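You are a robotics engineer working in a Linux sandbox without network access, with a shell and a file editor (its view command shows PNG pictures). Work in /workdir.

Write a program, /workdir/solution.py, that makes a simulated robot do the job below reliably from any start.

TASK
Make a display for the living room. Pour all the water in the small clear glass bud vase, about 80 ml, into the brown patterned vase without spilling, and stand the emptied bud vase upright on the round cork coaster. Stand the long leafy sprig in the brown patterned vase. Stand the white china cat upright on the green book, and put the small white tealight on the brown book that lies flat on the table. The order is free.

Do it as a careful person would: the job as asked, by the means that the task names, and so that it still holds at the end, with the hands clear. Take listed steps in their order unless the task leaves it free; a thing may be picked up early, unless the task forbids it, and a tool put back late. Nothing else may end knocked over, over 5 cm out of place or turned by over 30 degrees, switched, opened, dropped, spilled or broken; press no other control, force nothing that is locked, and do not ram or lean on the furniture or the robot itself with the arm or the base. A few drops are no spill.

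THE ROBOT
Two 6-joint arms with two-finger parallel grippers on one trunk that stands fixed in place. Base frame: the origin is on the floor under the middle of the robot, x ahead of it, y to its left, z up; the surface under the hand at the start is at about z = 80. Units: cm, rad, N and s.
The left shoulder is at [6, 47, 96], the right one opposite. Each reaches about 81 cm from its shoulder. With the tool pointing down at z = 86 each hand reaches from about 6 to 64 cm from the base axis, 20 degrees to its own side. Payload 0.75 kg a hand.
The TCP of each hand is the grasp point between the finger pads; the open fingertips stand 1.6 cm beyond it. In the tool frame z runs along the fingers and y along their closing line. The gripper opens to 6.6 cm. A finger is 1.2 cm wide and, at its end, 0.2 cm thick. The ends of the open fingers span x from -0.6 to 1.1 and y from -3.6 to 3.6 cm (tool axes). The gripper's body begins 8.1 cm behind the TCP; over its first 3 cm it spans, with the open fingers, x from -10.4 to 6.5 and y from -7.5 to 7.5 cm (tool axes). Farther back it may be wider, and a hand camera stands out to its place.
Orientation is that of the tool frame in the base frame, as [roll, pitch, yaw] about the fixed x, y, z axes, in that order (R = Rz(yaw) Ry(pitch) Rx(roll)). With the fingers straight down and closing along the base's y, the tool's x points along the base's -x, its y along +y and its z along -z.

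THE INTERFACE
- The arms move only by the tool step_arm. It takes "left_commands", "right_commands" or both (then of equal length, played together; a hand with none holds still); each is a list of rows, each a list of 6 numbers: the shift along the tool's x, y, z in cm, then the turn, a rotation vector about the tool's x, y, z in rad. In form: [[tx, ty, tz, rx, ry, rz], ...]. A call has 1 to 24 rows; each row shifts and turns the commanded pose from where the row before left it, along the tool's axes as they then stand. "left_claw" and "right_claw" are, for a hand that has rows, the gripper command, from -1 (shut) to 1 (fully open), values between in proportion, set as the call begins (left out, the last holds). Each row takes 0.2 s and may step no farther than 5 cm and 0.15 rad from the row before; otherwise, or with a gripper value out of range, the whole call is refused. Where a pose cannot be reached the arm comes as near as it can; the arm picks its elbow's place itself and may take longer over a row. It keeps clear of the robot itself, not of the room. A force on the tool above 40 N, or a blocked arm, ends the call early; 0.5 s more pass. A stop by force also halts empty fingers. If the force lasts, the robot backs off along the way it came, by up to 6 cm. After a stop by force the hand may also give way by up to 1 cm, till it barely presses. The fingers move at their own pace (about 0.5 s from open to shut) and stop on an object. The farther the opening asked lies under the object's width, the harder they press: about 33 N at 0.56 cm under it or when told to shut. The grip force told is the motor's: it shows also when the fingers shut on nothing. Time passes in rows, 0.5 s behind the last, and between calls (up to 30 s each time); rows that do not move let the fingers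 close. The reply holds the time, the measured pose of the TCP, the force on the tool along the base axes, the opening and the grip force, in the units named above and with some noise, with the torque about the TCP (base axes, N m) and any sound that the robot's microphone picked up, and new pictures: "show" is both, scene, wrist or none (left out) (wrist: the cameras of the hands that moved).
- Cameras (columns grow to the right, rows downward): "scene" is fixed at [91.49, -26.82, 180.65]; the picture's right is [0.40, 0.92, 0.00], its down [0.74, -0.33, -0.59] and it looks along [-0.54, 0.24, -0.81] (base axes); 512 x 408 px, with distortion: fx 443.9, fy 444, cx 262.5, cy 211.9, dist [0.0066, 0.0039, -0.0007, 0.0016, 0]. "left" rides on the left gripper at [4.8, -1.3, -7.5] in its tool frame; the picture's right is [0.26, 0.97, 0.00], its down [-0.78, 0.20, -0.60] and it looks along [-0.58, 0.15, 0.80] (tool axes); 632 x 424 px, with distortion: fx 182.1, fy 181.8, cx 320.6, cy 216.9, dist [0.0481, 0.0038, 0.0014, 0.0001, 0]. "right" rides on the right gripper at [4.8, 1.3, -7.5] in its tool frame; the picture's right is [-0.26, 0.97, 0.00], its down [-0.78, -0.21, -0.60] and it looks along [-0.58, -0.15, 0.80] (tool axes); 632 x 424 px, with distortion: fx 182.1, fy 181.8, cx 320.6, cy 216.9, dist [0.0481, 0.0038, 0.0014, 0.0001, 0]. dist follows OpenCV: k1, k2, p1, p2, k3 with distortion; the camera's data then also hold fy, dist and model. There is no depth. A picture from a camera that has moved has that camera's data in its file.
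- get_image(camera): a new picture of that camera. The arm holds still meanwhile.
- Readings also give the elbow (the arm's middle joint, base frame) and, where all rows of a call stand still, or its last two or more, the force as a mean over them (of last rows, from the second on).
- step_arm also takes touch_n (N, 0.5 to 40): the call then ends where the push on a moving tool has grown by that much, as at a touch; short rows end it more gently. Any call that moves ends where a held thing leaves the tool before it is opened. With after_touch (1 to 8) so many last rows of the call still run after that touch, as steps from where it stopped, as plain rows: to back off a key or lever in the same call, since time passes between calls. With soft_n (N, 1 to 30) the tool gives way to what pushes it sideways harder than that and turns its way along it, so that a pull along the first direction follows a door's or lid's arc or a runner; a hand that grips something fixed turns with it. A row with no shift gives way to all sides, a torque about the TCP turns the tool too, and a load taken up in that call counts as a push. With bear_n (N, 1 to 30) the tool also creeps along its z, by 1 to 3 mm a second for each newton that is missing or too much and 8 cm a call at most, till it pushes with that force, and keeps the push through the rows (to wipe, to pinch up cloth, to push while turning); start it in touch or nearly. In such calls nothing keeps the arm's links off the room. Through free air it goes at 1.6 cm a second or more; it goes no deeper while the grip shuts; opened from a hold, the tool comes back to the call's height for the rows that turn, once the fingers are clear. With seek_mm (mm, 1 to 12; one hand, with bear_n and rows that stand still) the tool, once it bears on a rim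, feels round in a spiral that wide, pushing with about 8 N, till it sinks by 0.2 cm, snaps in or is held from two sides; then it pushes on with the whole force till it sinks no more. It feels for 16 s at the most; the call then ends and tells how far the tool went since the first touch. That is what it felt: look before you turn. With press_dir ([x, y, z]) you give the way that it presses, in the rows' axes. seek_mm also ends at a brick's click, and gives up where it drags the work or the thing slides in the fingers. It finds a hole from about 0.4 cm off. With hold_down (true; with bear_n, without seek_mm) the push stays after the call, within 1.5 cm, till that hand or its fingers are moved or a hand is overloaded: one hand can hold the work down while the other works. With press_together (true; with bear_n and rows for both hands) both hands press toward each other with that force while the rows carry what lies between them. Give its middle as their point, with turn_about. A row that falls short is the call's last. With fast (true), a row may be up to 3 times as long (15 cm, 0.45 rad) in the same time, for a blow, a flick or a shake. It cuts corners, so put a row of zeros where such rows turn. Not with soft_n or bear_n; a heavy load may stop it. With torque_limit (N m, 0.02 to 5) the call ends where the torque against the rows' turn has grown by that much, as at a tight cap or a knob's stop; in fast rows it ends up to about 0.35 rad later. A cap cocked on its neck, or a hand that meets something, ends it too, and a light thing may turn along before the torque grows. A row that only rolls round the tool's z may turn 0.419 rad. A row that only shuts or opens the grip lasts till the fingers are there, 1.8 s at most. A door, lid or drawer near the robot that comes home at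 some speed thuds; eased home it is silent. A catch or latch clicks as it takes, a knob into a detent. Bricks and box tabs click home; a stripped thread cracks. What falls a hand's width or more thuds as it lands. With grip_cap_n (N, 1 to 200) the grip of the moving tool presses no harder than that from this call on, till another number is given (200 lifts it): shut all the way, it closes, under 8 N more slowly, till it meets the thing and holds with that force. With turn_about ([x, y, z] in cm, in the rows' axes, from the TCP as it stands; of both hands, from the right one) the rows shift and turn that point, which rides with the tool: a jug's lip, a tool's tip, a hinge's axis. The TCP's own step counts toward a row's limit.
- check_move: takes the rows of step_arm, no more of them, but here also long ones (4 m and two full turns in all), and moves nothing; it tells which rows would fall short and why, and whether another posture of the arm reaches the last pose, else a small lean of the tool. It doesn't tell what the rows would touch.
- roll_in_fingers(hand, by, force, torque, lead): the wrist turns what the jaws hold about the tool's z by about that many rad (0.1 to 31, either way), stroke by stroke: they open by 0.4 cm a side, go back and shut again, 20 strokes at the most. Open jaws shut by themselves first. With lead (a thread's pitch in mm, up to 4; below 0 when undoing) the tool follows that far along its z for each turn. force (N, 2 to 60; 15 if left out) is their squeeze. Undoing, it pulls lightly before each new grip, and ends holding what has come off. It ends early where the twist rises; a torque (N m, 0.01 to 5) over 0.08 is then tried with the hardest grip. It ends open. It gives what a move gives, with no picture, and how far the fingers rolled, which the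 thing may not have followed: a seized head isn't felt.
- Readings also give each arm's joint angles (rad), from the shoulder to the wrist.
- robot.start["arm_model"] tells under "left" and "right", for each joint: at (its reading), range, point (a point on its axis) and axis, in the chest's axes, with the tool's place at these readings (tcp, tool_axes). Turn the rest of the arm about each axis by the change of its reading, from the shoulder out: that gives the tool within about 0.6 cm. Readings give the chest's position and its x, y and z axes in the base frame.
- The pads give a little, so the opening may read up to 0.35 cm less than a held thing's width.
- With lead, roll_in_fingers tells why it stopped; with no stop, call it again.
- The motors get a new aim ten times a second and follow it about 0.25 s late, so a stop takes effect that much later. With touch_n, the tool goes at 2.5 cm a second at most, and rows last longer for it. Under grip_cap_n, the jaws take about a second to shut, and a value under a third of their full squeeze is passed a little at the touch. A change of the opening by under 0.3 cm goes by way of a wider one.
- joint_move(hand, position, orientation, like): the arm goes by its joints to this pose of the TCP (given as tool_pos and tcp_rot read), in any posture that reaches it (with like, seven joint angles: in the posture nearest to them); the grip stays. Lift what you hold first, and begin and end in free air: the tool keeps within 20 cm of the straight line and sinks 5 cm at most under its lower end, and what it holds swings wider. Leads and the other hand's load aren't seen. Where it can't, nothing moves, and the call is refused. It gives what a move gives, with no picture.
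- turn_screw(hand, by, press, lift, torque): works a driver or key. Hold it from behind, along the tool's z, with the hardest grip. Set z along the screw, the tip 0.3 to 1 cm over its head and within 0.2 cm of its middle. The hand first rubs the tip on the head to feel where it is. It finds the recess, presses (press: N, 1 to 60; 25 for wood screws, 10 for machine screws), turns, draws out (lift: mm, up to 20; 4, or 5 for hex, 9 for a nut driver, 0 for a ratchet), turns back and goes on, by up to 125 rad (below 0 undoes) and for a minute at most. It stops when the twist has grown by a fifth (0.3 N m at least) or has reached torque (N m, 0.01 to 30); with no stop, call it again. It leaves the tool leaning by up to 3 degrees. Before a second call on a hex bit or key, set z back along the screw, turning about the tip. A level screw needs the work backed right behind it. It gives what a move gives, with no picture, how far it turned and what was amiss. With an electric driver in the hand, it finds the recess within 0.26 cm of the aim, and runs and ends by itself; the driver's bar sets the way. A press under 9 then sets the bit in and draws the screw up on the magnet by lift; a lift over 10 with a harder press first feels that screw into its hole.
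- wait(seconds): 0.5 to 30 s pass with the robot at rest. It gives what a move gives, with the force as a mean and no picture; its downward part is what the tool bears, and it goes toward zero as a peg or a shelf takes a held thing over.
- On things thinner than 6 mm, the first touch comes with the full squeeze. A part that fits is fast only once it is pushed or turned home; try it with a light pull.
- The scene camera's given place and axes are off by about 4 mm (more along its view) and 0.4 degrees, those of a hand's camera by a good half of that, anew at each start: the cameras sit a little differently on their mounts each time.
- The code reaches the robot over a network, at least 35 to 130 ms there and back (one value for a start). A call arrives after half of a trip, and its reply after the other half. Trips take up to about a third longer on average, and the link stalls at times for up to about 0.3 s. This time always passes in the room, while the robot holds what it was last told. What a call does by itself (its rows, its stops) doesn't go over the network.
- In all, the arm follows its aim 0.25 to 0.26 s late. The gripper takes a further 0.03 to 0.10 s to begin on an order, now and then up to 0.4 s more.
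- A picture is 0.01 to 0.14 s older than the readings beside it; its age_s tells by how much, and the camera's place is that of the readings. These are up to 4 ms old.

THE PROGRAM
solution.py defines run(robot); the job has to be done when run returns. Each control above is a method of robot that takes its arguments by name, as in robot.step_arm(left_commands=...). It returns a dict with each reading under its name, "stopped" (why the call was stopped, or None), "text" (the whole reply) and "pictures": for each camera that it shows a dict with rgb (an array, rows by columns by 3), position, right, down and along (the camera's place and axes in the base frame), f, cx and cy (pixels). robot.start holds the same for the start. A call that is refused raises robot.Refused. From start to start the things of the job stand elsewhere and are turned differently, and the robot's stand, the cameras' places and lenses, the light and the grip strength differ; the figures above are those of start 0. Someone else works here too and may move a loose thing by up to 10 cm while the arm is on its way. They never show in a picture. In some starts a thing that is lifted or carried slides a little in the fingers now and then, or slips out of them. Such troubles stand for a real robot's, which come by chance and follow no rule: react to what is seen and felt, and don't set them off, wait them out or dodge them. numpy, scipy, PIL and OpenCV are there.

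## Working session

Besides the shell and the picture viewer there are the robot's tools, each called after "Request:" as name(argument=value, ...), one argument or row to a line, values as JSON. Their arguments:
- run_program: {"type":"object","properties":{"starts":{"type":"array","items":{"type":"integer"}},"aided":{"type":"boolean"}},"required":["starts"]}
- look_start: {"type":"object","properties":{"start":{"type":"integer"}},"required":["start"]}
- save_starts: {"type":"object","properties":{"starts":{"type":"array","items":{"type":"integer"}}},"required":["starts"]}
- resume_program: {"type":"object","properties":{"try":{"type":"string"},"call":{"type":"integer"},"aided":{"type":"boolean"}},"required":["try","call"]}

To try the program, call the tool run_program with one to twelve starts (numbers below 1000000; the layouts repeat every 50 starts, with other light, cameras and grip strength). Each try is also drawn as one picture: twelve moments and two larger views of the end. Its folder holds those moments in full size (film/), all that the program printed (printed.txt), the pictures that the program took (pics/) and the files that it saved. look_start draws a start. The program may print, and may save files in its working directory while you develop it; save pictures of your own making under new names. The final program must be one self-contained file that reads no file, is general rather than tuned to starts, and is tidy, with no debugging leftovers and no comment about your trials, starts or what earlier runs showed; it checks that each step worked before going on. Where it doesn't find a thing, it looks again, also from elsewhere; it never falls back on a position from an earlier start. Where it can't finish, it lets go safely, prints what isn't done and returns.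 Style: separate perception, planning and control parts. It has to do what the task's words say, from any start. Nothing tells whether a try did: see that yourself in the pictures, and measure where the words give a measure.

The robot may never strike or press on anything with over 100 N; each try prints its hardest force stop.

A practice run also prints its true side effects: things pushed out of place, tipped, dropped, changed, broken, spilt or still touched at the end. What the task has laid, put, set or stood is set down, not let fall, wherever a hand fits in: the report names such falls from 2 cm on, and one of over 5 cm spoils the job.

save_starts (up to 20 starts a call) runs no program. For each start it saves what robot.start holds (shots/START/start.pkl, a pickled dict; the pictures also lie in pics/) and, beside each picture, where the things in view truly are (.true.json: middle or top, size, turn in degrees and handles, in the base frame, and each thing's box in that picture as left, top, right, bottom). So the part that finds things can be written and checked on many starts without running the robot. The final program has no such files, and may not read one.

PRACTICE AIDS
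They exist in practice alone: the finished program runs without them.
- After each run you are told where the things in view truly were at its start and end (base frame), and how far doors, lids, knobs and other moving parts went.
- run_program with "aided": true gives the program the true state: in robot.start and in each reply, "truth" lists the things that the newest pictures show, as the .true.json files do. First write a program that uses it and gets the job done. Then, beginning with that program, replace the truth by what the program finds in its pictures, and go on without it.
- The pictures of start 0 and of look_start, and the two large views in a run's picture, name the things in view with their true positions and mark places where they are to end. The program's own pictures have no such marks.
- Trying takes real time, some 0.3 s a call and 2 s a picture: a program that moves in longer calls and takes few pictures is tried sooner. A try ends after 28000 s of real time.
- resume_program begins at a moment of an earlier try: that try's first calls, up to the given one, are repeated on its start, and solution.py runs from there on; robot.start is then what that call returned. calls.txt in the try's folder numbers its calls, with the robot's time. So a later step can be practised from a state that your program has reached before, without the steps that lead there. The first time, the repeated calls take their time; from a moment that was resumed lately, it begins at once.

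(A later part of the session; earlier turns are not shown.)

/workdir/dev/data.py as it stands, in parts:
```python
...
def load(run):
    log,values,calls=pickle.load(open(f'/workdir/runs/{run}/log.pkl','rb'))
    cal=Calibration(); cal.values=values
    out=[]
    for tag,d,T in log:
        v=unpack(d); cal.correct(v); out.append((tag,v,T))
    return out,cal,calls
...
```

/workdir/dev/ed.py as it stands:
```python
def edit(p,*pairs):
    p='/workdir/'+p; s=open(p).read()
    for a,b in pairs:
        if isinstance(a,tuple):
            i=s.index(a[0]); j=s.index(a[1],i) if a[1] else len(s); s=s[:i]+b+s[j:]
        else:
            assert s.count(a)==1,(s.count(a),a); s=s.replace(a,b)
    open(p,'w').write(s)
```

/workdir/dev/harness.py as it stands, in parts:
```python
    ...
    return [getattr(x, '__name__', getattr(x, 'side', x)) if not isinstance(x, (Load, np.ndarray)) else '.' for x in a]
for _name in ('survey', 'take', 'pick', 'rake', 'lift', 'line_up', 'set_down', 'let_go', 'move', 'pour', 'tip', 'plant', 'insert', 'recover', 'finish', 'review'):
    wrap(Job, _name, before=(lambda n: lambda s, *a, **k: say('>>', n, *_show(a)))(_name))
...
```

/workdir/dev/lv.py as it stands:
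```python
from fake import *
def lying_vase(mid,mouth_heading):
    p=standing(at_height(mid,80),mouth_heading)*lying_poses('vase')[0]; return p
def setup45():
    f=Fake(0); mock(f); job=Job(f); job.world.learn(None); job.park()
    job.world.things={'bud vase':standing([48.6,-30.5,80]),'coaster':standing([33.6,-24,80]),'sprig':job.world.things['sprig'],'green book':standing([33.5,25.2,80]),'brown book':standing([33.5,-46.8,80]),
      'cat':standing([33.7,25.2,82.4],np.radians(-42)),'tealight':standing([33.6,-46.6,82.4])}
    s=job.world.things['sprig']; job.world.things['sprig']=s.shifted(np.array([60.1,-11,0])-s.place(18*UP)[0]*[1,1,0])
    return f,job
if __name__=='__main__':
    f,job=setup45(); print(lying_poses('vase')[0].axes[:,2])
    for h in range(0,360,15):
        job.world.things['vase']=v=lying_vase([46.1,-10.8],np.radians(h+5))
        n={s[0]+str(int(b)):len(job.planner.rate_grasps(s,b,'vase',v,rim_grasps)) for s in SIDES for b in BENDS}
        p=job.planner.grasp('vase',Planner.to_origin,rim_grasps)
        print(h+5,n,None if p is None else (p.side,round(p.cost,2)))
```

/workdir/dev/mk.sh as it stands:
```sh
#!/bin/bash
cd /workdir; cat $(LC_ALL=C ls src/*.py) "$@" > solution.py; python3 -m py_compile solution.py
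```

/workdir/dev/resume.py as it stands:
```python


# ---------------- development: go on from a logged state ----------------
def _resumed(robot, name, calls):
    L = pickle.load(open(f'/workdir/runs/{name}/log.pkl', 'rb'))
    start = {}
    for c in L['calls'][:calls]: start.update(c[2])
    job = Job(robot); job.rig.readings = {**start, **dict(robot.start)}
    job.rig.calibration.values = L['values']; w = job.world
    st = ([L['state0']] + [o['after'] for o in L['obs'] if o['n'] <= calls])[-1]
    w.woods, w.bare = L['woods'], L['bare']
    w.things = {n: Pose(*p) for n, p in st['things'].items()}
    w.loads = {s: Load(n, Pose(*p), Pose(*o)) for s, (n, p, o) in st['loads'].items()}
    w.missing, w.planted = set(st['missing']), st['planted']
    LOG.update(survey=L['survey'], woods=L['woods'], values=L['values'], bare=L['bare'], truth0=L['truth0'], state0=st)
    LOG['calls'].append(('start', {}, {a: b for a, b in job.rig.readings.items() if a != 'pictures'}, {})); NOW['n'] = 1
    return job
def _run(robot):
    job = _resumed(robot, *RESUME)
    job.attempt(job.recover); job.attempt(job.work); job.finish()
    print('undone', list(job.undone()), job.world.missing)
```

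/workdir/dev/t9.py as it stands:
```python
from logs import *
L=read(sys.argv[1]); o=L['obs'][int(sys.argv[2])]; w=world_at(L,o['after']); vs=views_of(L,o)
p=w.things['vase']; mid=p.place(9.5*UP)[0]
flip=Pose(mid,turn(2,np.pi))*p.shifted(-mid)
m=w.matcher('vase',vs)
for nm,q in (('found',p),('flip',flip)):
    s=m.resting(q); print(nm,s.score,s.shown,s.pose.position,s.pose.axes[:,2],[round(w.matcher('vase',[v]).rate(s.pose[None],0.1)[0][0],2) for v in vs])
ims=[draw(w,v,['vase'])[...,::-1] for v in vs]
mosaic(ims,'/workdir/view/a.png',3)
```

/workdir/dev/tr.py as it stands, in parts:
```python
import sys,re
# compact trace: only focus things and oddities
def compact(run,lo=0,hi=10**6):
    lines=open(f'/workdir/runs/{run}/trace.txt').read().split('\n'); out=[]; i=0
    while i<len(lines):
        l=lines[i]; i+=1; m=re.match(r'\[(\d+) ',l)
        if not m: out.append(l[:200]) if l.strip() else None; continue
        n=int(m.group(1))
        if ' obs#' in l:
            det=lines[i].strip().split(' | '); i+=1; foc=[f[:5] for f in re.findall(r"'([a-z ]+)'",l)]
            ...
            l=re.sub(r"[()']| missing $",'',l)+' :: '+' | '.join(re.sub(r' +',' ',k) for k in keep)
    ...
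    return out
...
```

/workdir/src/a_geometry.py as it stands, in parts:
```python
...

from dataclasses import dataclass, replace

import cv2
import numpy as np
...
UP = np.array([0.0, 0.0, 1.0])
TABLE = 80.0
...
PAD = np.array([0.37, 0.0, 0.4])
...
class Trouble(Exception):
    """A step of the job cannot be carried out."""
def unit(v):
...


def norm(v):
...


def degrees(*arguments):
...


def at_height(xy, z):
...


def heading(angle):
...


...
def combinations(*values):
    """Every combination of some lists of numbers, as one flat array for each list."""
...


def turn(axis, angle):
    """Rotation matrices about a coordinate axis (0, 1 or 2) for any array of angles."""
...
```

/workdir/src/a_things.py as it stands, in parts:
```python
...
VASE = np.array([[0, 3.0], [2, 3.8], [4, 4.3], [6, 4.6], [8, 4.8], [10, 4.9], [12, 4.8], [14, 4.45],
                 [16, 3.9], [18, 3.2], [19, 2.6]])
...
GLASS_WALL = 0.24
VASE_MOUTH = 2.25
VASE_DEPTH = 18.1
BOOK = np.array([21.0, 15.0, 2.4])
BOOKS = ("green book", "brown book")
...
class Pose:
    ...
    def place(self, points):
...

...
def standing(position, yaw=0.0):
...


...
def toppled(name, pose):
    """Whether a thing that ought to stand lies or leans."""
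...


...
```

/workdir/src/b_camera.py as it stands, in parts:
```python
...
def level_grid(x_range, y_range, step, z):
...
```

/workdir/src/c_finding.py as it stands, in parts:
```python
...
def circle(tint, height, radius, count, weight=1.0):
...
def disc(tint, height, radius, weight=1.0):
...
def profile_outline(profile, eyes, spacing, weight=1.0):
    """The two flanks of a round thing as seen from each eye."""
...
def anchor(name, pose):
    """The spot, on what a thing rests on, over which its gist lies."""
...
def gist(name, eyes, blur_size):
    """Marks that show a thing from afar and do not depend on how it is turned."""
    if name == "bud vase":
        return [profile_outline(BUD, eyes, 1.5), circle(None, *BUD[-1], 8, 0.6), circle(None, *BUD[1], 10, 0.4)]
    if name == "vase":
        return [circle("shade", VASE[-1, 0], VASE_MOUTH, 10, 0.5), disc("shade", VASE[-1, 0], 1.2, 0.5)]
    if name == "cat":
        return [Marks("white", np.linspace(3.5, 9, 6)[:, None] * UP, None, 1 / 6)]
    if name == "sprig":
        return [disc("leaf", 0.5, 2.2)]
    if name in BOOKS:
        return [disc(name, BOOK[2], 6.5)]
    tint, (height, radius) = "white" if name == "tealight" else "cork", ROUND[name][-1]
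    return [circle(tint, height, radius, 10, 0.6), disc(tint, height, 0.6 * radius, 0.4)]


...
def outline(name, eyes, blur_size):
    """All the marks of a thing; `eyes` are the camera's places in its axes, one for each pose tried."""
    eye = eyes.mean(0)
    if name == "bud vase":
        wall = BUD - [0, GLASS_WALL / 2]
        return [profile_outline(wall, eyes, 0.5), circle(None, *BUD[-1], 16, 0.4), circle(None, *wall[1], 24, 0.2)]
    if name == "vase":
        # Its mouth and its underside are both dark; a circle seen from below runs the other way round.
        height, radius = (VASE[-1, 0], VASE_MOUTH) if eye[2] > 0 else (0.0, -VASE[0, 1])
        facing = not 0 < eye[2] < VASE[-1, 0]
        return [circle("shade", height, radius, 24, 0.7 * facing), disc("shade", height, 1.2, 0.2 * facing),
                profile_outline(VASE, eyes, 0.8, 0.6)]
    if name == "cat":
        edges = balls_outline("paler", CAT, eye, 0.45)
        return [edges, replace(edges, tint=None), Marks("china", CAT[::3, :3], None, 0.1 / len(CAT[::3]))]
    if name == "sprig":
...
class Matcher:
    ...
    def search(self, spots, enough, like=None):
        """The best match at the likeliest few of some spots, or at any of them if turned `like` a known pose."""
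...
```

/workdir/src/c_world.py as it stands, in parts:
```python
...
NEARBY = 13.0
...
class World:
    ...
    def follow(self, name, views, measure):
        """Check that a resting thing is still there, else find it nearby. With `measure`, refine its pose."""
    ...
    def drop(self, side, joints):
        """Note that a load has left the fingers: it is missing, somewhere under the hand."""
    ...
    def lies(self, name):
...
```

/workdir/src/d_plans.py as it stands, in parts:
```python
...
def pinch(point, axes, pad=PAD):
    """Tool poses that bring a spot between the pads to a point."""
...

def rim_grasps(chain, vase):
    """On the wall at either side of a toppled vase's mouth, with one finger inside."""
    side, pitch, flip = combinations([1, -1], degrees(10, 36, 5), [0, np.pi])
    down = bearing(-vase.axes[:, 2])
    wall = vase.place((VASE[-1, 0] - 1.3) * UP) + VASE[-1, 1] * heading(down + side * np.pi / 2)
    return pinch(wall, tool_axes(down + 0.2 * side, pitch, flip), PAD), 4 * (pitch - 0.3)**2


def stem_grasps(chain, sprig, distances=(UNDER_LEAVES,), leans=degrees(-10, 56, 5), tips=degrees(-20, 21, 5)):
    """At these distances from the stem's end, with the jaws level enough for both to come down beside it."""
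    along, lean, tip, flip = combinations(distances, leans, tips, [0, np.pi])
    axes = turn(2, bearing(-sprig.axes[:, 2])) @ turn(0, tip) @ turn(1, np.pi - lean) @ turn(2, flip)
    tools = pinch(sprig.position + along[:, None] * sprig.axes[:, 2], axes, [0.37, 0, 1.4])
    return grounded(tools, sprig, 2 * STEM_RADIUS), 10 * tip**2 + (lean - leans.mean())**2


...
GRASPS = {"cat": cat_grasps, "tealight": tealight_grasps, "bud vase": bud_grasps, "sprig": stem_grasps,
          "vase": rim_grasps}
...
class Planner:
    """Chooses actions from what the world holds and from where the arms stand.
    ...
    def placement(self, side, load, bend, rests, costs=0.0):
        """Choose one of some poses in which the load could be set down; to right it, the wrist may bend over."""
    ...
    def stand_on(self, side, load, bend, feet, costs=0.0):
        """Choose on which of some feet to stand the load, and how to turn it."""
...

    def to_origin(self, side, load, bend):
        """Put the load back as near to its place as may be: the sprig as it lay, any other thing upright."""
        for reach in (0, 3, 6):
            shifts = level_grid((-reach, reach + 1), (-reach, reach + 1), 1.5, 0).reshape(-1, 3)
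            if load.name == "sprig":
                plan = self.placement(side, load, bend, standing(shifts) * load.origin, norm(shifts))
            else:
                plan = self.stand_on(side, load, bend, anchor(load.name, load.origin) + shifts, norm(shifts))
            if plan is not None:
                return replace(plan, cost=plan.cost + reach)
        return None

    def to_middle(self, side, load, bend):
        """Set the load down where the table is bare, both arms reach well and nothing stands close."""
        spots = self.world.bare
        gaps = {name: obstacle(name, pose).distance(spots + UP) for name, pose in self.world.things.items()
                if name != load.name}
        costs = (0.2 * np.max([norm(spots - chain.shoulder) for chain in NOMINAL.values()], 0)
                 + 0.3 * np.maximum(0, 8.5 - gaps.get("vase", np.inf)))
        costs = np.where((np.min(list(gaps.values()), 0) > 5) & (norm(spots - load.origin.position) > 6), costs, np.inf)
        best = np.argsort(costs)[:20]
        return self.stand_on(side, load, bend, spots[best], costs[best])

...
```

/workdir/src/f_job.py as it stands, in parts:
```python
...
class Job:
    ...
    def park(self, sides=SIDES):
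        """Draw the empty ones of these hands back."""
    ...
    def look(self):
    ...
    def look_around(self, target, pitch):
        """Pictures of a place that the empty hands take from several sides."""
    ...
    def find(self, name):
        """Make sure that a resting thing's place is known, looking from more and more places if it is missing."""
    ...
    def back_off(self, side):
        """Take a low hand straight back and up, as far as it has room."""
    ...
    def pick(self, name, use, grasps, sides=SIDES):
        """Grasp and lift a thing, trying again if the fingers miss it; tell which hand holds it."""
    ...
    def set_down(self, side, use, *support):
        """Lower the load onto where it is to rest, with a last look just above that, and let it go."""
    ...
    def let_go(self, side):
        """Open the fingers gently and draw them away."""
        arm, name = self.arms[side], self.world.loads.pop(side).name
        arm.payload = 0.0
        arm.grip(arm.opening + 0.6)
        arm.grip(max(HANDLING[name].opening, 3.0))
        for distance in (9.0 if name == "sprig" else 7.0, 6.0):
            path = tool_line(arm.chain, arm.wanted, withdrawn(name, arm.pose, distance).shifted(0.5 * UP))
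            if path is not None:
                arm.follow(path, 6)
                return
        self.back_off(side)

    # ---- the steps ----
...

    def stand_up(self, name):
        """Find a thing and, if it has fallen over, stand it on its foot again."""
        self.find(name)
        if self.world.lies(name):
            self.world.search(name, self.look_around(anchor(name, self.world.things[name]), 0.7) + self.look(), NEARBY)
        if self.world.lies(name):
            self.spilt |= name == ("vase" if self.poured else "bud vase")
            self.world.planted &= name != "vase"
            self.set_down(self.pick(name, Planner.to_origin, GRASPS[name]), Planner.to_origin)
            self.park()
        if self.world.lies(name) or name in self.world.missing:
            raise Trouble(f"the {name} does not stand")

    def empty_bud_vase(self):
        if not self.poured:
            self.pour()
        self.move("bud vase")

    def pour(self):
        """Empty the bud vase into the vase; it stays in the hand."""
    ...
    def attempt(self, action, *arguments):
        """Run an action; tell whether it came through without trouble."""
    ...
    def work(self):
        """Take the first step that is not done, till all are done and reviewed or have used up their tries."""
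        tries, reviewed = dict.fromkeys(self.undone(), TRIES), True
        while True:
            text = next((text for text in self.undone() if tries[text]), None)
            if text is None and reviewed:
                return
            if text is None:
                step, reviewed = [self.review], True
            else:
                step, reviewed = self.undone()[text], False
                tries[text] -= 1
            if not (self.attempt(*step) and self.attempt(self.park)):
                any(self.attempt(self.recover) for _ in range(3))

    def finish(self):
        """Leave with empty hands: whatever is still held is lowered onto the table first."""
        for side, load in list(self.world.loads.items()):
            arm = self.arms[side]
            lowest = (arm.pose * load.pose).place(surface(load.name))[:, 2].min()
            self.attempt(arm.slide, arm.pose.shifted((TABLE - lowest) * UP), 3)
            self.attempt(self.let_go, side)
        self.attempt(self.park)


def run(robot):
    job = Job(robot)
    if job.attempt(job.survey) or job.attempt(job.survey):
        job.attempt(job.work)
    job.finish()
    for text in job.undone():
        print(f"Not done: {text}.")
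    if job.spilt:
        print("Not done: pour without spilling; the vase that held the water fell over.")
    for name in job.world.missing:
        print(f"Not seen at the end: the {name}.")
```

View /workdir/view/a.png

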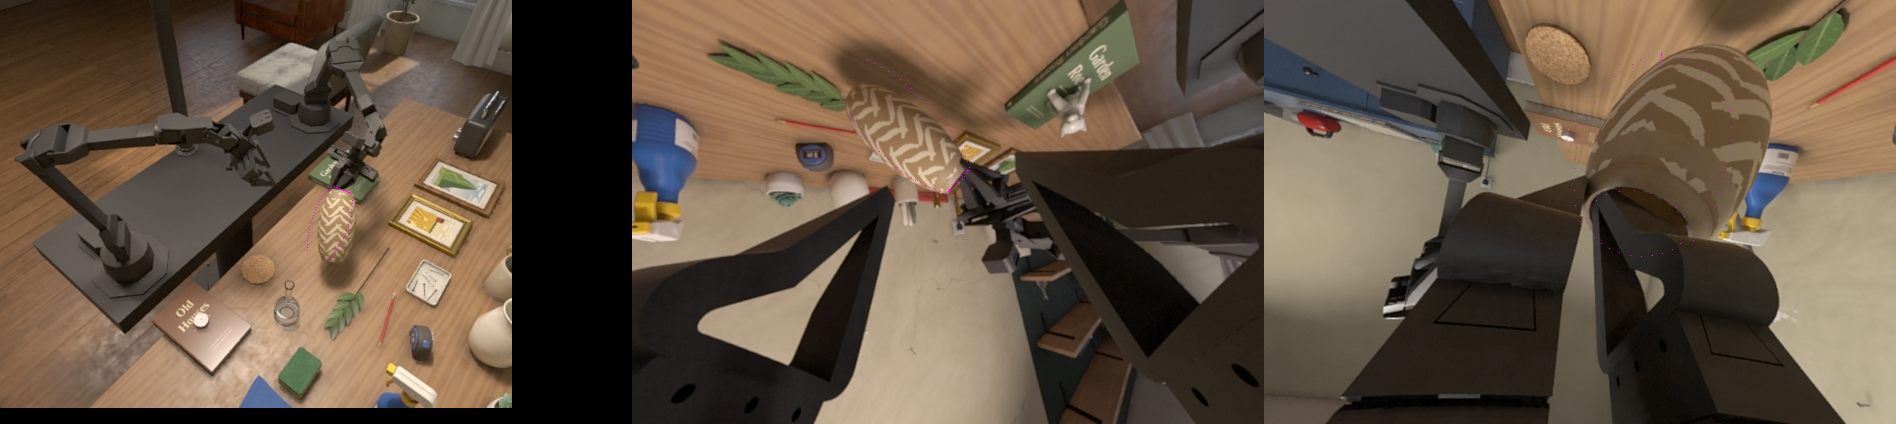

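```bash
cd /workdir; grep -l "pick vase" runs/*/trace.txt; for f in $(grep -l "pick vase" runs/*/trace.txt); do d=$(dirname $f); echo == $d; ls $d; grep -E "vase|TROUBLE" $f | grep -v '^   ' | cut -c1-160 | head -14; done 2>/dev/null | head -90; ls runs | wc -l
```

```text
runs/021_start55/trace.txt
runs/022_start55/trace.txt
runs/030_start45/trace.txt
runs/031_start45/trace.txt
== runs/021_start55
calls.txt
film
film.png
log.pkl
pics
printed.txt
solution.py
trace.txt
[11 225s] obs#0 () shift 2.58 missing {'vase'}
[14 225s] search vase True SEARCH vase 0.12/1.5 at [46.98  0.84 80.  ] | FALLEN vase 0.35/1.7 at [ 56.08 -15.28  84.04] axis [-0.49  0.87  0.09]
[45 271s] >> pick vase upright rim_grasps
[52 282s] obs#7 ('vase',) shift 0.60 missing 
[57 286s] obs#8 ('vase',) shift 0.00 missing {'vase'}
[61 290s] obs#9 ('vase',) shift 0.00 missing {'vase'}
[64 290s] search vase False SEARCH vase 0.36/2.7 at [ 57.05 -18.49  83.89] | FALLEN vase 0.28/2.5 at [48.19 -1.9  84.99] axis [ 0.48 -0.88 -0.01]
[81 320s] search vase True SEARCH vase 0.38/6.0 at [ 56.96 -18.54  84.05] | FALLEN vase 0.38/6.0 at [ 57.02 -18.5   84.04] axis [-0.44  0.89  0.09]
[86 333s] obs#12 ('vase',) shift 0.25 missing 
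[90 336s] obs#13 ('vase',) shift 1.38 missing 
[94 339s] obs#14 ('vase',) shift 0.44 missing 
[98 342s] obs#15 ('vase',) shift 0.18 missing 
[104 346s] obs#16 ('vase',) shift 1.10 missing 
[108 349s] obs#17 ('vase',) shift 0.81 missing 
== runs/022_start55
calls.txt
film
film.png
log.pkl
pics
printed.txt
solution.py
trace.txt
[11 225s] obs#0 () shift 2.71 missing {'vase'}
[14 225s] search vase True SEARCH vase 0.12/1.5 at [47.03  0.8  80.  ] | FALLEN vase 0.35/1.6 at [ 56.18 -15.34  84.03] axis [-0.49  0.87  0.09]
[47 270s] >> pick vase upright rim_grasps
[53 279s] obs#7 ('vase',) shift 0.16 missing 
[59 283s] obs#8 ('vase',) shift 0.15 missing 
[65 293s] obs#9 ('vase',) shift 10.92 missing 
[65 293s] >> line_up left upright ['vase'] 1.5
[69 298s] obs#10 ('vase',) shift 0.81 missing 
[75 303s] obs#11 ('vase',) shift 0.08 missing 
[82 311s] obs#12 ('vase',) shift 0.22 missing 
[85 319s] >> take bud vase pour_and_place
[85 319s] >> pick bud vase pour_and_place bud_grasps
[91 328s] obs#13 ('bud vase',) shift 0.33 missing 
[97 333s] obs#14 ('bud vase',) shift 0.25 missing 
== runs/030_start45
calls.txt
film
film.png
log.pkl
pics
printed.txt
solution.py
trace.txt
[55 356s] search vase True SEARCH vase 0.68/9.8 at [45.95 -9.78 80.  ]
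[55 356s] search bud vase True SEARCH bud vas 0.44/7.0 at [ 48.88 -30.14  80.  ]
[61 391s] obs#0 ('tealight',) shift 0.13 missing {'vase'}
[65 394s] obs#1 ('tealight',) shift 0.04 missing {'vase'}
[73 407s] obs#2 ('tealight', 'brown book') shift 0.27 missing {'vase'}
[79 412s] obs#3 ('tealight', 'brown book') shift 0.02 missing {'vase'}
[86 421s] obs#4 ('tealight',) shift 0.16 missing {'vase'}
[92 430s] search vase True SEARCH vase 0.12/1.4 at [44.18 -8.48 80.  ] | FALLEN vase 0.47/1.4 at [45.29 -1.16 85.65] axis [ 0.08 -0.99 -0.07]
[92 430s] >> pick vase to_origin rim_grasps
[92 430s] TROUBLE no grasp on the vase is within reach @ choose_arm < pick < stand_up < pour < empty_bud_vase
[95 430s] >> pick vase to_origin rim_grasps
[95 430s] TROUBLE no grasp on the vase is within reach @ choose_arm < pick < stand_up < pour < empty_bud_vase
[98 430s] >> pick vase to_origin rim_grasps
[98 430s] TROUBLE no grasp on the vase is within reach @ choose_arm < pick < stand_up < pour < empty_bud_vase
== runs/031_start45
calls.txt
film
film.png
log.pkl
pics
printed.txt
solution.py
trace.txt
[4 0s] obs#0 () shift 0.00 missing {'vase'}
[7 0s] search vase True SEARCH vase 0.13/1.4 at [43.98 -8.39 80.  ] | FALLEN vase 0.52/1.7 at [ 46.95 -20.28  84.07] axis [-0.08  0.99  0.09]
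[23 455s] search vase True SEARCH vase 0.48/5.4 at [ 46.91 -20.15  84.03] | FALLEN vase 0.49/4.7 at [45.51 -1.39 84.96] axis [ 0.07 -1.   -0.01]
[23 455s] >> pick vase to_origin rim_grasps
[23 455s] TROUBLE no grasp on the vase is within reach @ choose_arm < pick < stand_up < pour < empty_bud_vase
[39 479s] search vase True SEARCH vase 0.47/4.7 at [45.64 -1.1  85.31] | FALLEN vase 0.48/5.4 at [ 47.05 -20.13  84.  ] axis [-0.09  0.99  0.09]
[39 479s] >> pick vase to_origin rim_grasps
[45 491s] obs#5 ('vase',) shift 0.36 missing 
[49 494s] obs#6 ('vase',) shift 0.25 missing 
[55 503s] obs#7 ('vase',) shift 11.31 missing 
[55 503s] >> line_up left to_origin ['vase'] 1.5
[56 506s] TROUBLE the left hand cannot go on with the vase as it holds it @ line_up < set_down < stand_up < pour < empty_bud_vase
129
```

```bash
cd /workdir; ls runs | grep -E 'start(5|55)$'; python3 dev/tr.py 020_start55 | cut -c1-200 | head -16; cd dev; export OMP_NUM_THREADS=1 OPENBLAS_NUM_THREADS=1; python3 t9.py 031_start45 4
```

```text
004_start5
009_start5
012_start5
013_start5
014_start5
015_start55
016_start55
017_start55
018_start55
019_start55
021_start55
022_start55
found 0.48144175906459935 5.377328742695093 [ 47.05 -20.13  84.  ] [-0.09  0.99  0.09] [np.float64(0.46), np.float64(0.48), np.float64(0.56), np.float64(0.18), np.float64(0.38), np.float64(0.42), np.float64(0.54)]
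flip 0.4754865529425142 4.701326971702833 [45.88 -1.48 84.97] [ 0.04 -1.   -0.02] [np.float64(0.4), np.float64(0.43), np.float64(0.44), np.float64(0.42), np.float64(0.37), np.float64(0.43), np.float64(0.26)]Traceback (most recent call last):
  File "/workdir/dev/tr.py", line 17, in <module>
    print('\n'.join(compact(sys.argv[1],*map(int,sys.argv[2:]))))
                    ~~~~~~~^^^^^^^^^^^^^^^^^^^^^^^^^^^^^^^^^^^^
  File "/workdir/dev/tr.py", line 4, in compact
    lines=open(f'/workdir/runs/{run}/trace.txt').read().split('\n'); out=[]; i=0
          ~~~~^^^^^^^^^^^^^^^^^^^^^^^^^^^^^^^^^^
FileNotFoundError: [Errno 2] No such file or directory: '/workdir/runs/020_start55/trace.txt'
```

View /workdir/view/a.png

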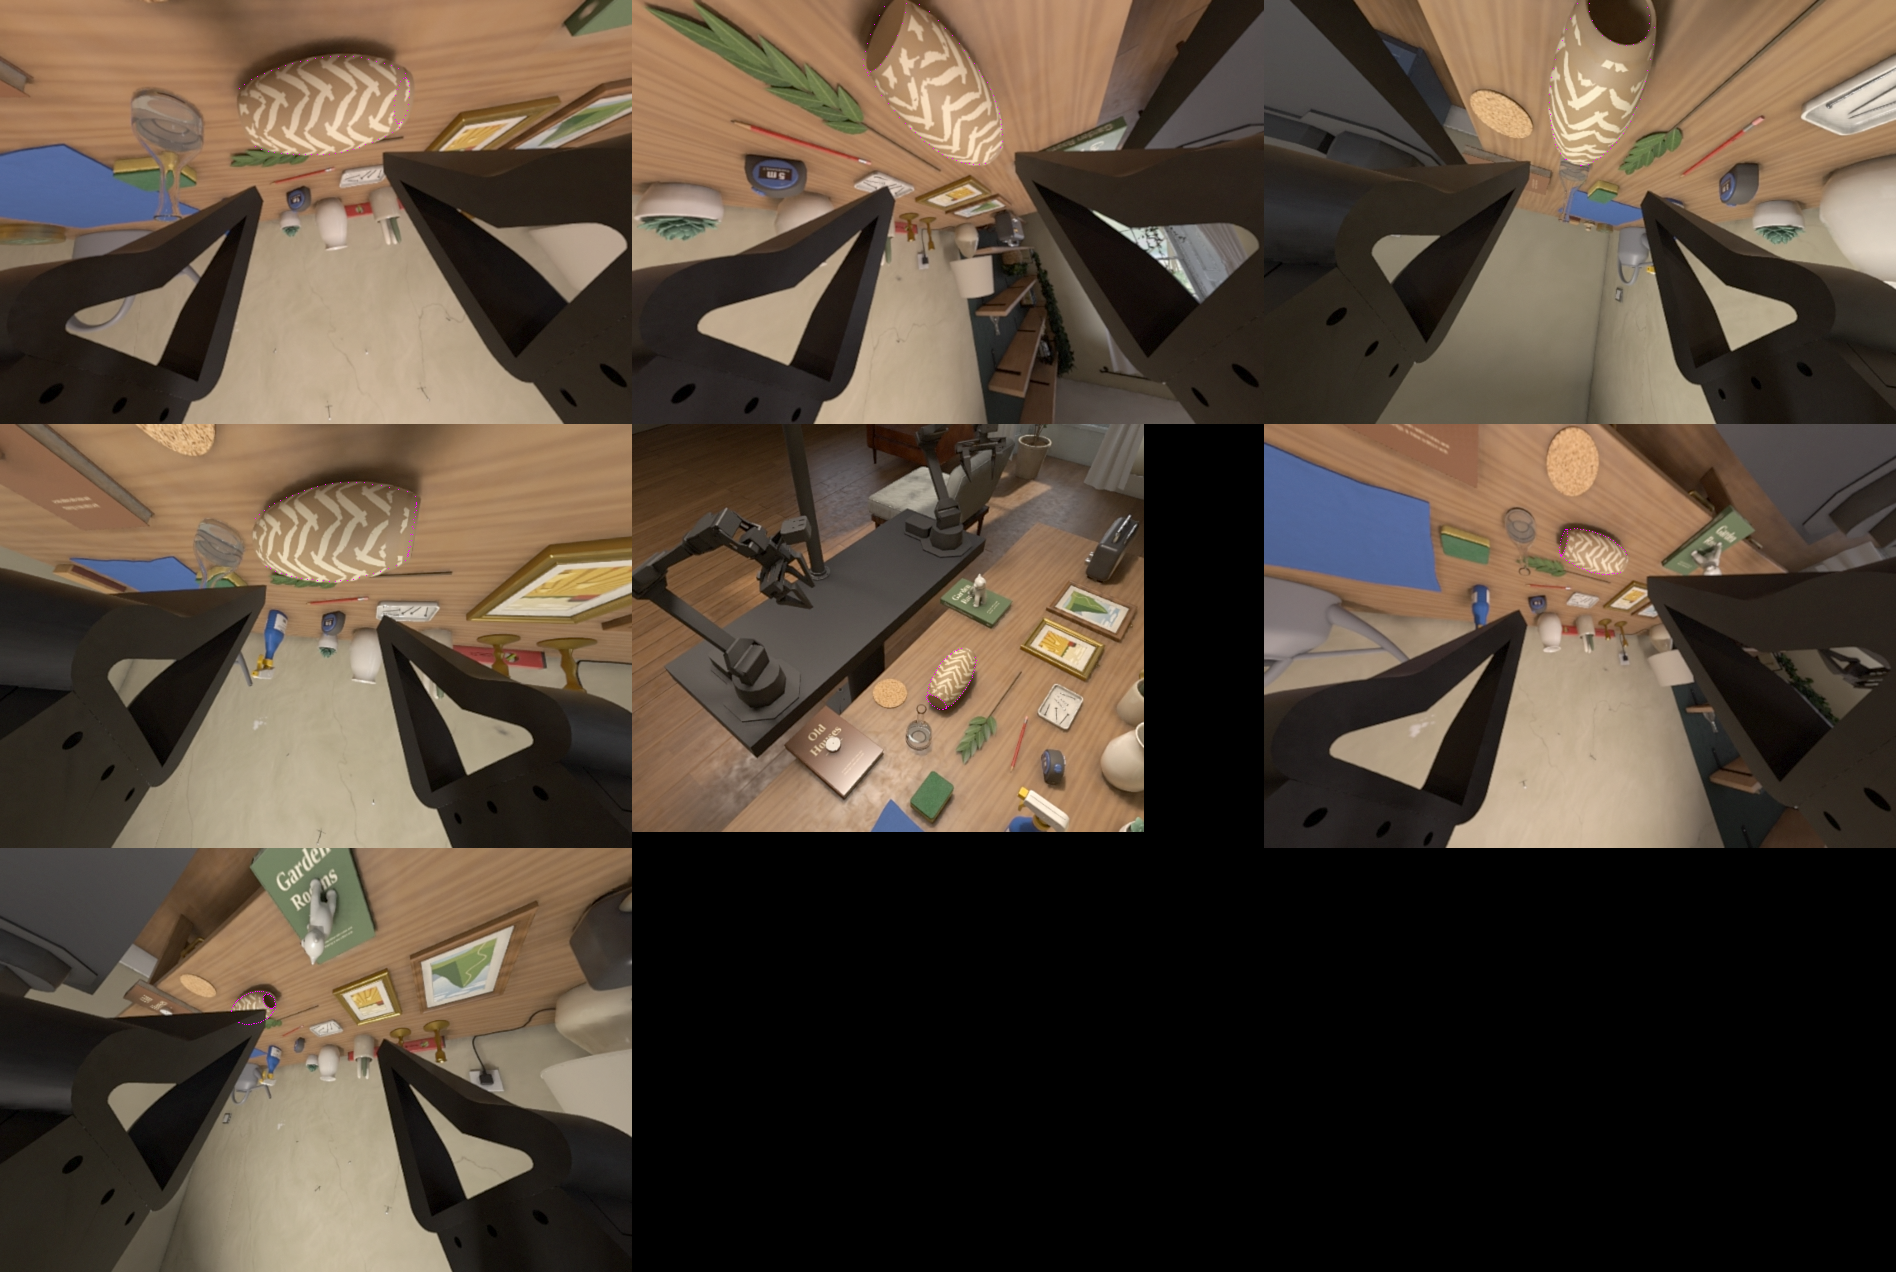

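```bash
cd /workdir/dev; export OMP_NUM_THREADS=1 OPENBLAS_NUM_THREADS=1; python3 - <<'E'
from ed import edit
edit('src/c_finding.py',
(('        # Its mouth and its underside','    if name == "cat":\n        edges'),'''        facing = np.clip(4 * unit(eye - VASE[-1, 0] * UP)[2], 0, 1)
        return [circle("shade", VASE[-1, 0], VASE_MOUTH, 24, 0.7 * facing),
                disc("shade", VASE[-1, 0], 1.2, 0.2 * facing), profile_outline(VASE, eyes, 0.8, 0.6)]
'''))
E
./mk.sh dev/harness.py; for a in "030_start45 5" "031_start45 1" "031_start45 2" "031_start45 4" "022_start55 1" "022_start55 2" "021_start55 11"; do echo $a; python3 t9.py $a 2>&1 | sed 's/np.float64//g' | tail -2; done; cd ..; python3 dev/tr.py 015_start55 | cut -c1-200 | head -14
```

```text
030_start45 5
found 0.47007276144042937 1.3998019401381654 [45.29 -1.16 85.65] [ 0.08 -0.99 -0.07] [(0.41), (0.41), (0.26)]
flip 0.5562104052336276 0.8935277860638379 [ 46.94 -20.02  84.03] [-0.09  0.99  0.09] [(0.31), (0.43), (0.52)]
031_start45 1
found 0.5653901188950529 0.8936894766797122 [ 46.97 -20.05  84.01] [-0.09  0.99  0.1 ] [(0.31), (0.44), (0.54)]
flip 0.4676027141916613 1.402615193937044 [45.44 -1.31 85.44] [ 0.07 -1.   -0.05] [(0.4), (0.42), (0.25)]
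031_start45 2
found 0.5163740195803675 3.771933449034263 [45.53 -1.39 85.09] [ 0.07 -1.   -0.02] [(0.44), (0.45), (0.43), (0.42), (0.4), (0.42), (0.26)]
flip 0.5841139116738927 3.443495278966454 [ 46.99 -19.93  83.92] [-0.09  0.99  0.11] [(0.45), (0.5), (0.57), (0.35), (0.3), (0.43), (0.54)]
031_start45 4
found 0.6042618201205634 3.2299429340131436 [ 46.96 -19.86  83.91] [-0.09  0.99  0.11] [(0.46), (0.49), (0.58), (0.4), (0.3), (0.42), (0.54)]
flip 0.4952027374054444 3.846308001152364 [45.85 -1.49 85.1 ] [ 0.04 -1.   -0.02] [(0.4), (0.43), (0.4), (0.43), (0.37), (0.43), (0.26)]
022_start55 1
found 0.5375172408516654 0.9353111966856325 [ 56.38 -15.36  84.01] [-0.5   0.86  0.08] [(0.29), (0.43), (0.51)]
flip 0.4410465628092837 1.0649706781993464 [46.93  0.94 85.49] [ 0.49 -0.87 -0.06] [(0.38), (0.4), (0.23)]
022_start55 2
found 0.5320495406164244 1.375540545311059 [ 56.83 -15.65  84.09] [-0.51  0.86  0.09] [(0.28), (0.38), (0.54)]
flip 0.4617392191155467 1.230602381128967 [47.25  1.23 85.54] [ 0.48 -0.88 -0.06] [(0.37), (0.43), (0.36)]
021_start55 11
found 0.5551643266373724 3.9400835537265633 [ 57.06 -18.51  84.05] [-0.45  0.89  0.09] [(0.43), (0.44), (0.54), (0.47), (0.28), (0.41), (0.46)]
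flip 0.5401794283542296 2.6173291776964325 [48.5  -1.63 85.63] [ 0.45 -0.89 -0.07] [(0.45), (0.42), (0.44), (0.47), (0.37), (0.38), (0.22)]
[54 133s] calibration True [ 0.68 -0.12 -0.48 -2.17 -1.34  0.06] [-1.4   0.01 -0.49  4.52 -1.74  2.32]
[54 133s] >> move cat
[54 133s] >> pick cat to_goal cat_grasps
[59 166s] obs#0 cat, shift 0.32 :: cat 0.49/1.7/0.3
[63 169s] obs#1 cat, shift 0.08 :: cat 0.49/1.6/0.1
[65 173s] reach_for True opening 3.86 q [-0.84  0.55  1.36 -0.08  1.27 -1.42]
[70 179s] obs#2 cat, green book shift 0.42 :: HELD cat 0.42/1.3/0.4 d=[0. 0.35 0.19] r=[ 1.25 -0. -0. ] | green 0.54/1.1/0.2
[74 181s] obs#3 cat, green book shift 0.28 :: HELD cat 0.39/1.3/0.3 d=[ 0.04 -0.22 0.12] r=[-1. -0.3 -0. ] | green 0.56/1.0/0.1
[81 190s] obs#4 cat, shift 0.19 :: cat 0.43/1.7/0.2
[83 196s] >> move tealight
[83 196s] >> pick tealight to_goal tealight_grasps
[90 207s] obs#5 tealight, shift 0.04 :: teali 0.59/1.4/0.0
[96 211s] obs#6 tealight, shift 0.04 :: teali 0.54/1.1/0.0 | SEARCH tealigh 0.54/1.1 at [38.85 -5.86 80. ]
[98 215s] reach_for True opening 3.63 q [ 0.93  0.6   1.55 -0.11  0.79 -2.65]
```

```bash
cd /workdir/dev; export OMP_NUM_THREADS=1 OPENBLAS_NUM_THREADS=1; sed -n 1,30p ../src/a_geometry.py; python3 - <<'E'
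from ed import edit
edit('src/a_geometry.py',('from dataclasses import dataclass, replace\n','from dataclasses import dataclass, replace\nfrom functools import partial\n'))
edit('src/a_things.py',('VASE_MOUTH = 2.25\n','VASE_MOUTH = 2.25\nVASE_SLANT = 0.38\n'))
edit('src/d_plans.py',
(('def rim_grasps','def stem_grasps'),'''def rim_grasps(chain, vase):
    """On the slanting wall under the vase's mouth, with one finger inside; at a side of it if it is toppled."""
    around, lean, flip = combinations(degrees(0, 360, 10), degrees(-30, 31, 5), [0, np.pi])
    axes = vase.axes @ turn(2, around - np.pi / 2) @ turn(0, VASE_SLANT) @ turn(1, np.pi - lean) @ turn(2, flip)
    wall = vase.place((VASE[-1, 0] - 1.3) * UP + (VASE[-1, 1] + 0.2) * heading(around))
    return pinch(wall, axes, PAD), 20 * (heading(around) @ vase.axes[2])**2 + lean**2


'''),
(('    def to_origin','    def to_middle'),'''    def to_origin(self, side, load, bend, foot=None):
        """Put the load back as near to its place, or to `foot`, as may be: the sprig as it lay, the rest upright."""
        foot = anchor(load.name, load.origin) if foot is None else foot
        for reach in (0, 3, 6, 12, 18):
            shifts = level_grid((-reach, reach + 1), (-reach, reach + 1), max(1.5, reach / 4), 0).reshape(-1, 3)
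            if load.name == "sprig":
                plan = self.placement(side, load, bend, standing(shifts) * load.origin, norm(shifts))
            else:
                plan = self.stand_on(side, load, bend, foot + shifts, norm(shifts))
            if plan is not None:
                return replace(plan, cost=plan.cost + reach)
        return None

'''))
edit('src/f_job.py',
(('    def stand_up','    def empty_bud_vase'),'''    def stand_up(self, name):
        """Find a thing and, if it has fallen over, stand it up where its foot lies, in two moves if need be."""
        world = self.world
        self.find(name)
        if not world.lies(name):
            return
        self.spilt |= name == ("vase" if self.poured else "bud vase")
        world.planted &= name != "vase"
        world.search(name, self.look_around(anchor(name, world.things[name]), 0.7) + self.look(), NEARBY)
        foot = at_height(world.things[name].position, TABLE)
        use = partial(Planner.to_origin, foot=foot)
        for _ in range(2):
            if world.lies(name) or norm(world.things[name].position - foot) > 3.5:
                self.set_down(self.pick(name, use, GRASPS[name]), use)
                self.park()
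        if world.lies(name) or name in world.missing:
            raise Trouble(f"the {name} does not stand")

'''),
('''        """Open the fingers gently and draw them away."""
        arm, name = self.arms[side], self.world.loads.pop(side).name
        arm.payload = 0.0
''','''        self.release(self.arms[side], self.world.loads.pop(side).name)

    def release(self, arm, name):
        """Open the fingers gently and draw them away."""
        arm.payload = 0.0
'''),
('''                arm.follow(path, 6)
                return
        self.back_off(side)
''','''                arm.follow(path, 6)
                return
        self.back_off(arm.side)
'''),
('''            if not (self.attempt(*step) and self.attempt(self.park)):
                any(self.attempt(self.recover) for _ in range(3))
''','''            done = self.attempt(*step) and self.attempt(self.park)
            if not done and not any(self.attempt(self.recover) for _ in range(3)):
                self.unload()
'''),
('''    def finish(self):
        """Leave with empty hands: whatever is still held is lowered onto the table first."""
''','''    def unload(self):
        """Empty the hands and draw them back; whatever is still held is lowered onto the table first."""
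'''),
('''            self.attempt(self.let_go, side)
''','''            self.world.drop(side, self.rig.joints)
            self.attempt(self.release, arm, load.name)
'''),
('    job.finish()\n','    job.unload()\n'))
E
sed -i "s/'finish'/'unload'/" harness.py; sed -i 's/job.finish()/job.unload()/' resume.py; grep -l "finish" *.py; ./mk.sh; time python3 lv.py
```

```text
"""Make a display: water and sprig into the vase, bud vase on the coaster, cat and tealight on their books.

Perception calibrates the arms and cameras on the table's texture, then finds each thing, resting
or held, by matching its outline in all three cameras. Planning chooses grasps, paths, the pour
and viewpoints from that. Control moves the arms, looks again before and after each action, and
repeats a step that has not worked.
"""

from dataclasses import dataclass, replace

import cv2
import numpy as np
from scipy.spatial.transform import Rotation

# =====================================================================================
# Geometry and kinematics (cm and rad, in the base frame unless said otherwise)
# =====================================================================================

SIDES = ("right", "left")
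OTHER = {"right": "left", "left": "right"}
INWARD = {"right": 1.0, "left": -1.0}
BENDS = (1.0, -1.0)
UP = np.array([0.0, 0.0, 1.0])
TABLE = 80.0
UPPER_ARM = np.array([5.955, 0.0, 30.0])
FOREARM = 30.0
HAND = 20.0
JOINT_LOW = np.array([-3.0, -1.75, 0.44, -2.95, -1.75, -2.95])
JOINT_HIGH = np.array([3.0, 1.18, 3.0, 2.95, 2.12, 2.95])
FULL_OPENING = 6.6
[1.   0.   0.03]
5 {'r1': 0, 'r-1': 0, 'l1': 0, 'l-1': 0} None
20 {'r1': 0, 'r-1': 0, 'l1': 0, 'l-1': 0} None
35 {'r1': 0, 'r-1': 0, 'l1': 0, 'l-1': 0} None
50 {'r1': 0, 'r-1': 0, 'l1': 0, 'l-1': 0} None
65 {'r1': 0, 'r-1': 0, 'l1': 17, 'l-1': 22} ('left', np.float64(10.3))
80 {'r1': 0, 'r-1': 0, 'l1': 48, 'l-1': 49} ('left', np.float64(6.5))
95 {'r1': 0, 'r-1': 0, 'l1': 68, 'l-1': 72} ('left', np.float64(6.47))
110 {'r1': 0, 'r-1': 0, 'l1': 55, 'l-1': 53} ('left', np.float64(6.52))
125 {'r1': 8, 'r-1': 9, 'l1': 41, 'l-1': 47} ('right', np.float64(2.53))
140 {'r1': 41, 'r-1': 34, 'l1': 57, 'l-1': 59} ('right', np.float64(1.05))
155 {'r1': 65, 'r-1': 58, 'l1': 74, 'l-1': 83} ('right', np.float64(1.1))
170 {'r1': 75, 'r-1': 76, 'l1': 46, 'l-1': 56} ('right', np.float64(1.03))
185 {'r1': 73, 'r-1': 92, 'l1': 14, 'l-1': 20} ('right', np.float64(1.08))
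200 {'r1': 60, 'r-1': 80, 'l1': 0, 'l-1': 0} ('right', np.float64(1.16))
215 {'r1': 49, 'r-1': 59, 'l1': 0, 'l-1': 0} ('right', np.float64(1.29))
230 {'r1': 40, 'r-1': 52, 'l1': 0, 'l-1': 0} ('right', np.float64(1.28))
245 {'r1': 23, 'r-1': 39, 'l1': 0, 'l-1': 0} ('right', np.float64(1.34))
260 {'r1': 5, 'r-1': 7, 'l1': 0, 'l-1': 0} ('right', np.float64(9.74))
275 {'r1': 0, 'r-1': 0, 'l1': 0, 'l-1': 0} None
290 {'r1': 2, 'r-1': 1, 'l1': 0, 'l-1': 0} ('right', np.float64(11.15))
305 {'r1': 6, 'r-1': 2, 'l1': 0, 'l-1': 0} ('right', np.float64(3.63))
320 {'r1': 5, 'r-1': 4, 'l1': 0, 'l-1': 0} ('right', np.float64(2.75))
335 {'r1': 0, 'r-1': 0, 'l1': 0, 'l-1': 0} None
350 {'r1': 0, 'r-1': 0, 'l1': 0, 'l-1': 0} None
real	0m11.227s
user	0m10.833s
sys	0m0.369s
```

```bash
cd /workdir/dev; ./mk.sh dev/harness.py dev/resume.py /tmp/r.py; cat /tmp/r.py
```

```text
RESUME=('030_start45',89)
```

Request:
resume_program(
  try="030_start45",
  call=178,
  aided=true,
)

```text
start 45: the program ran to its end; ended at 742 s after 207 calls; force stops 0; side effects: carved vase was pushed out of place; picture: runs/032_start45/film.png
truly, at the start (base frame, cm): bud vase middle [48.6, -30.5, 87.5], turned 84.0 degrees; brown patterned vase middle [45.9, -10.0, 89.5], turned -56.0 degrees; coaster middle [33.6, -24.0, 80.3], turned 174.0 degrees; bay sprig middle [60.1, -11.0, 80.5], turned 0.0 degrees; white china cat middle [31.8, 1.7, 85.1], turned -22.0 degrees; book middle [33.5, 25.2, 81.2], turned -180.0 degrees; tealight middle [34.0, -8.8, 80.8], turned 110.0 degrees; book middle [33.5, -46.8, 81.2], turned -180.0 degrees
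truly, at the end (base frame, cm): bud vase middle [33.5, -23.9, 88.1], turned 107.0 degrees; brown patterned vase middle [47.1, -19.9, 89.5], turned 29.0 degrees; coaster middle [33.6, -24.0, 80.3], turned 174.0 degrees; bay sprig middle [47.2, -18.1, 98.1], turned 161.0 degrees; white china cat middle [33.7, 25.2, 87.5], turned -42.0 degrees; book middle [33.5, 25.2, 81.2], turned -178.0 degrees; tealight middle [33.5, -46.7, 83.2], turned 81.0 degrees; book middle [33.6, -46.8, 81.2], turned 180.0 degrees
truly, parts that move: third table drawer slides from 0 (shut) to 340 (open) mm: 0 at the start, 0 to 0 on the way, 0 at the end; water mister trigger turns from 0 (shut) to 20 (open) degrees: -0 at the start, -0 to -0 on the way, -0 at the end; second table drawer slides from 0 (shut) to 340 (open) mm: 0 at the start, 0 to 0 on the way, 0 at the end
undone [] set()
```

```bash
cd /workdir; python3 dev/tr.py 032_start45 | cut -c1-220 | head -30
```

```text
[1 0s] >> recover
[1 0s] >> review
[4 0s] obs#0  shift 0.00 missing {vase} :: vase 0.10/1.5/0.4 | SEARCH vase 0.13/1.4 at [44.03 -8.39 80. ]
[7 0s] >> pour
[23 455s] >> pick vase functools.partial(<function Planner.to_origin at 0x7feff8828c20>, foot=array([ 47.07, -19.94,  80.  ])) rim_grasps
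[29 468s] obs#3 vase, shift 0.34 :: vase 0.54/1.5/0.3
[34 472s] obs#4 vase, shift 0.38 :: vase 0.55/1.2/0.4
[36 476s] reach_for True opening 0.51 q [-0.66  0.86  1.21 -1.25  0.99  1.83]
[40 481s] obs#5 vase, shift 8.60 :: HELD vase 0.53/1.2/8.6 d=[ 8.39 -1.77 0.66] r=[ -4.03 -27.15 -10.92]
[44 488s] obs#6 vase, shift 0.79 :: HELD vase 0.62/1.3/0.8 d=[-0.79 -0.02 0.03] r=[0.04 1.4 0.67]
[50 493s] obs#7 vase, shift 0.11 :: HELD vase 0.62/1.2/0.1 d=[ 0.04 -0.1 0.02] r=[-0.31 -0.26 -0.13]
[57 501s] obs#8 vase, shift 0.12 :: vase 0.63/2.6/0.1
[60 510s] >> pick vase functools.partial(<function Planner.to_origin at 0x7feff8828c20>, foot=array([ 47.07, -19.94,  80.  ])) rim_grasps
[66 518s] obs#9 vase, shift 0.04 :: vase 0.59/2.2/0.0
[72 523s] obs#10 vase, shift 0.04 :: vase 0.53/1.2/0.0
[74 527s] reach_for True opening 0.5 q [0.96 0.53 1.1  0.   1.11 1.31]
[79 534s] obs#11 vase, shift 1.30 :: HELD vase 0.52/0.8/1.3 d=[ 0.19 1.24 -0.32] r=[ 3.41 0.29 -0.6 ]
[85 538s] obs#12 vase, shift 0.34 :: HELD vase 0.51/0.9/0.3 d=[-0.29 0.14 -0.12] r=[ 1.03 1.07 -0.65]
[92 547s] obs#13 vase, shift 0.30 :: vase 0.55/2.0/0.3
[95 556s] >> pick bud vase pour_and_place bud_grasps
[101 575s] obs#14 bud vase, shift 0.22 :: bud v 0.42/2.4/0.2
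[106 579s] obs#15 bud vase, shift 0.10 :: bud v 0.42/2.2/0.1
[108 583s] reach_for True opening 1.5 q [ 0.36  0.29  2.42 -0.02 -0.87 -0.01]
[114 590s] obs#16 bud vase, vase shift 0.39 :: HELD bud v 0.37/1.1/0.4 d=[-0.25 0.07 -0.3 ] r=[0.23 1.06 0. ] | vase 0.66/1.5/0.2
[114 590s] >> tip right ((0.5690026143858482), (-1))
[120 595s] obs#17 bud vase, vase shift 0.38 :: HELD bud v 0.45/1.3/0.4 d=[-0.35 0.1 0.06] r=[ 1.81 1.42 -0.01] | vase 0.59/1.4/0.1
[131 619s] obs#18 bud vase, vase shift 0.42 :: HELD bud v 0.37/1.1/0.4 d=[0.18 0.04 0.01] r=[ 0.25 -2.27 0.1 ] | vase 0.65/1.5/0.1
[131 619s] water line 0.20
[131 619s] >> move bud vase
[135 624s] obs#19 bud vase, coaster shift 0.63 :: HELD bud v 0.46/1.1/0.6 d=[ 0.54 -0.27 -0.18] r=[-1.83 -2.07 0.05] | coast 0.36/0.3/0.1
```

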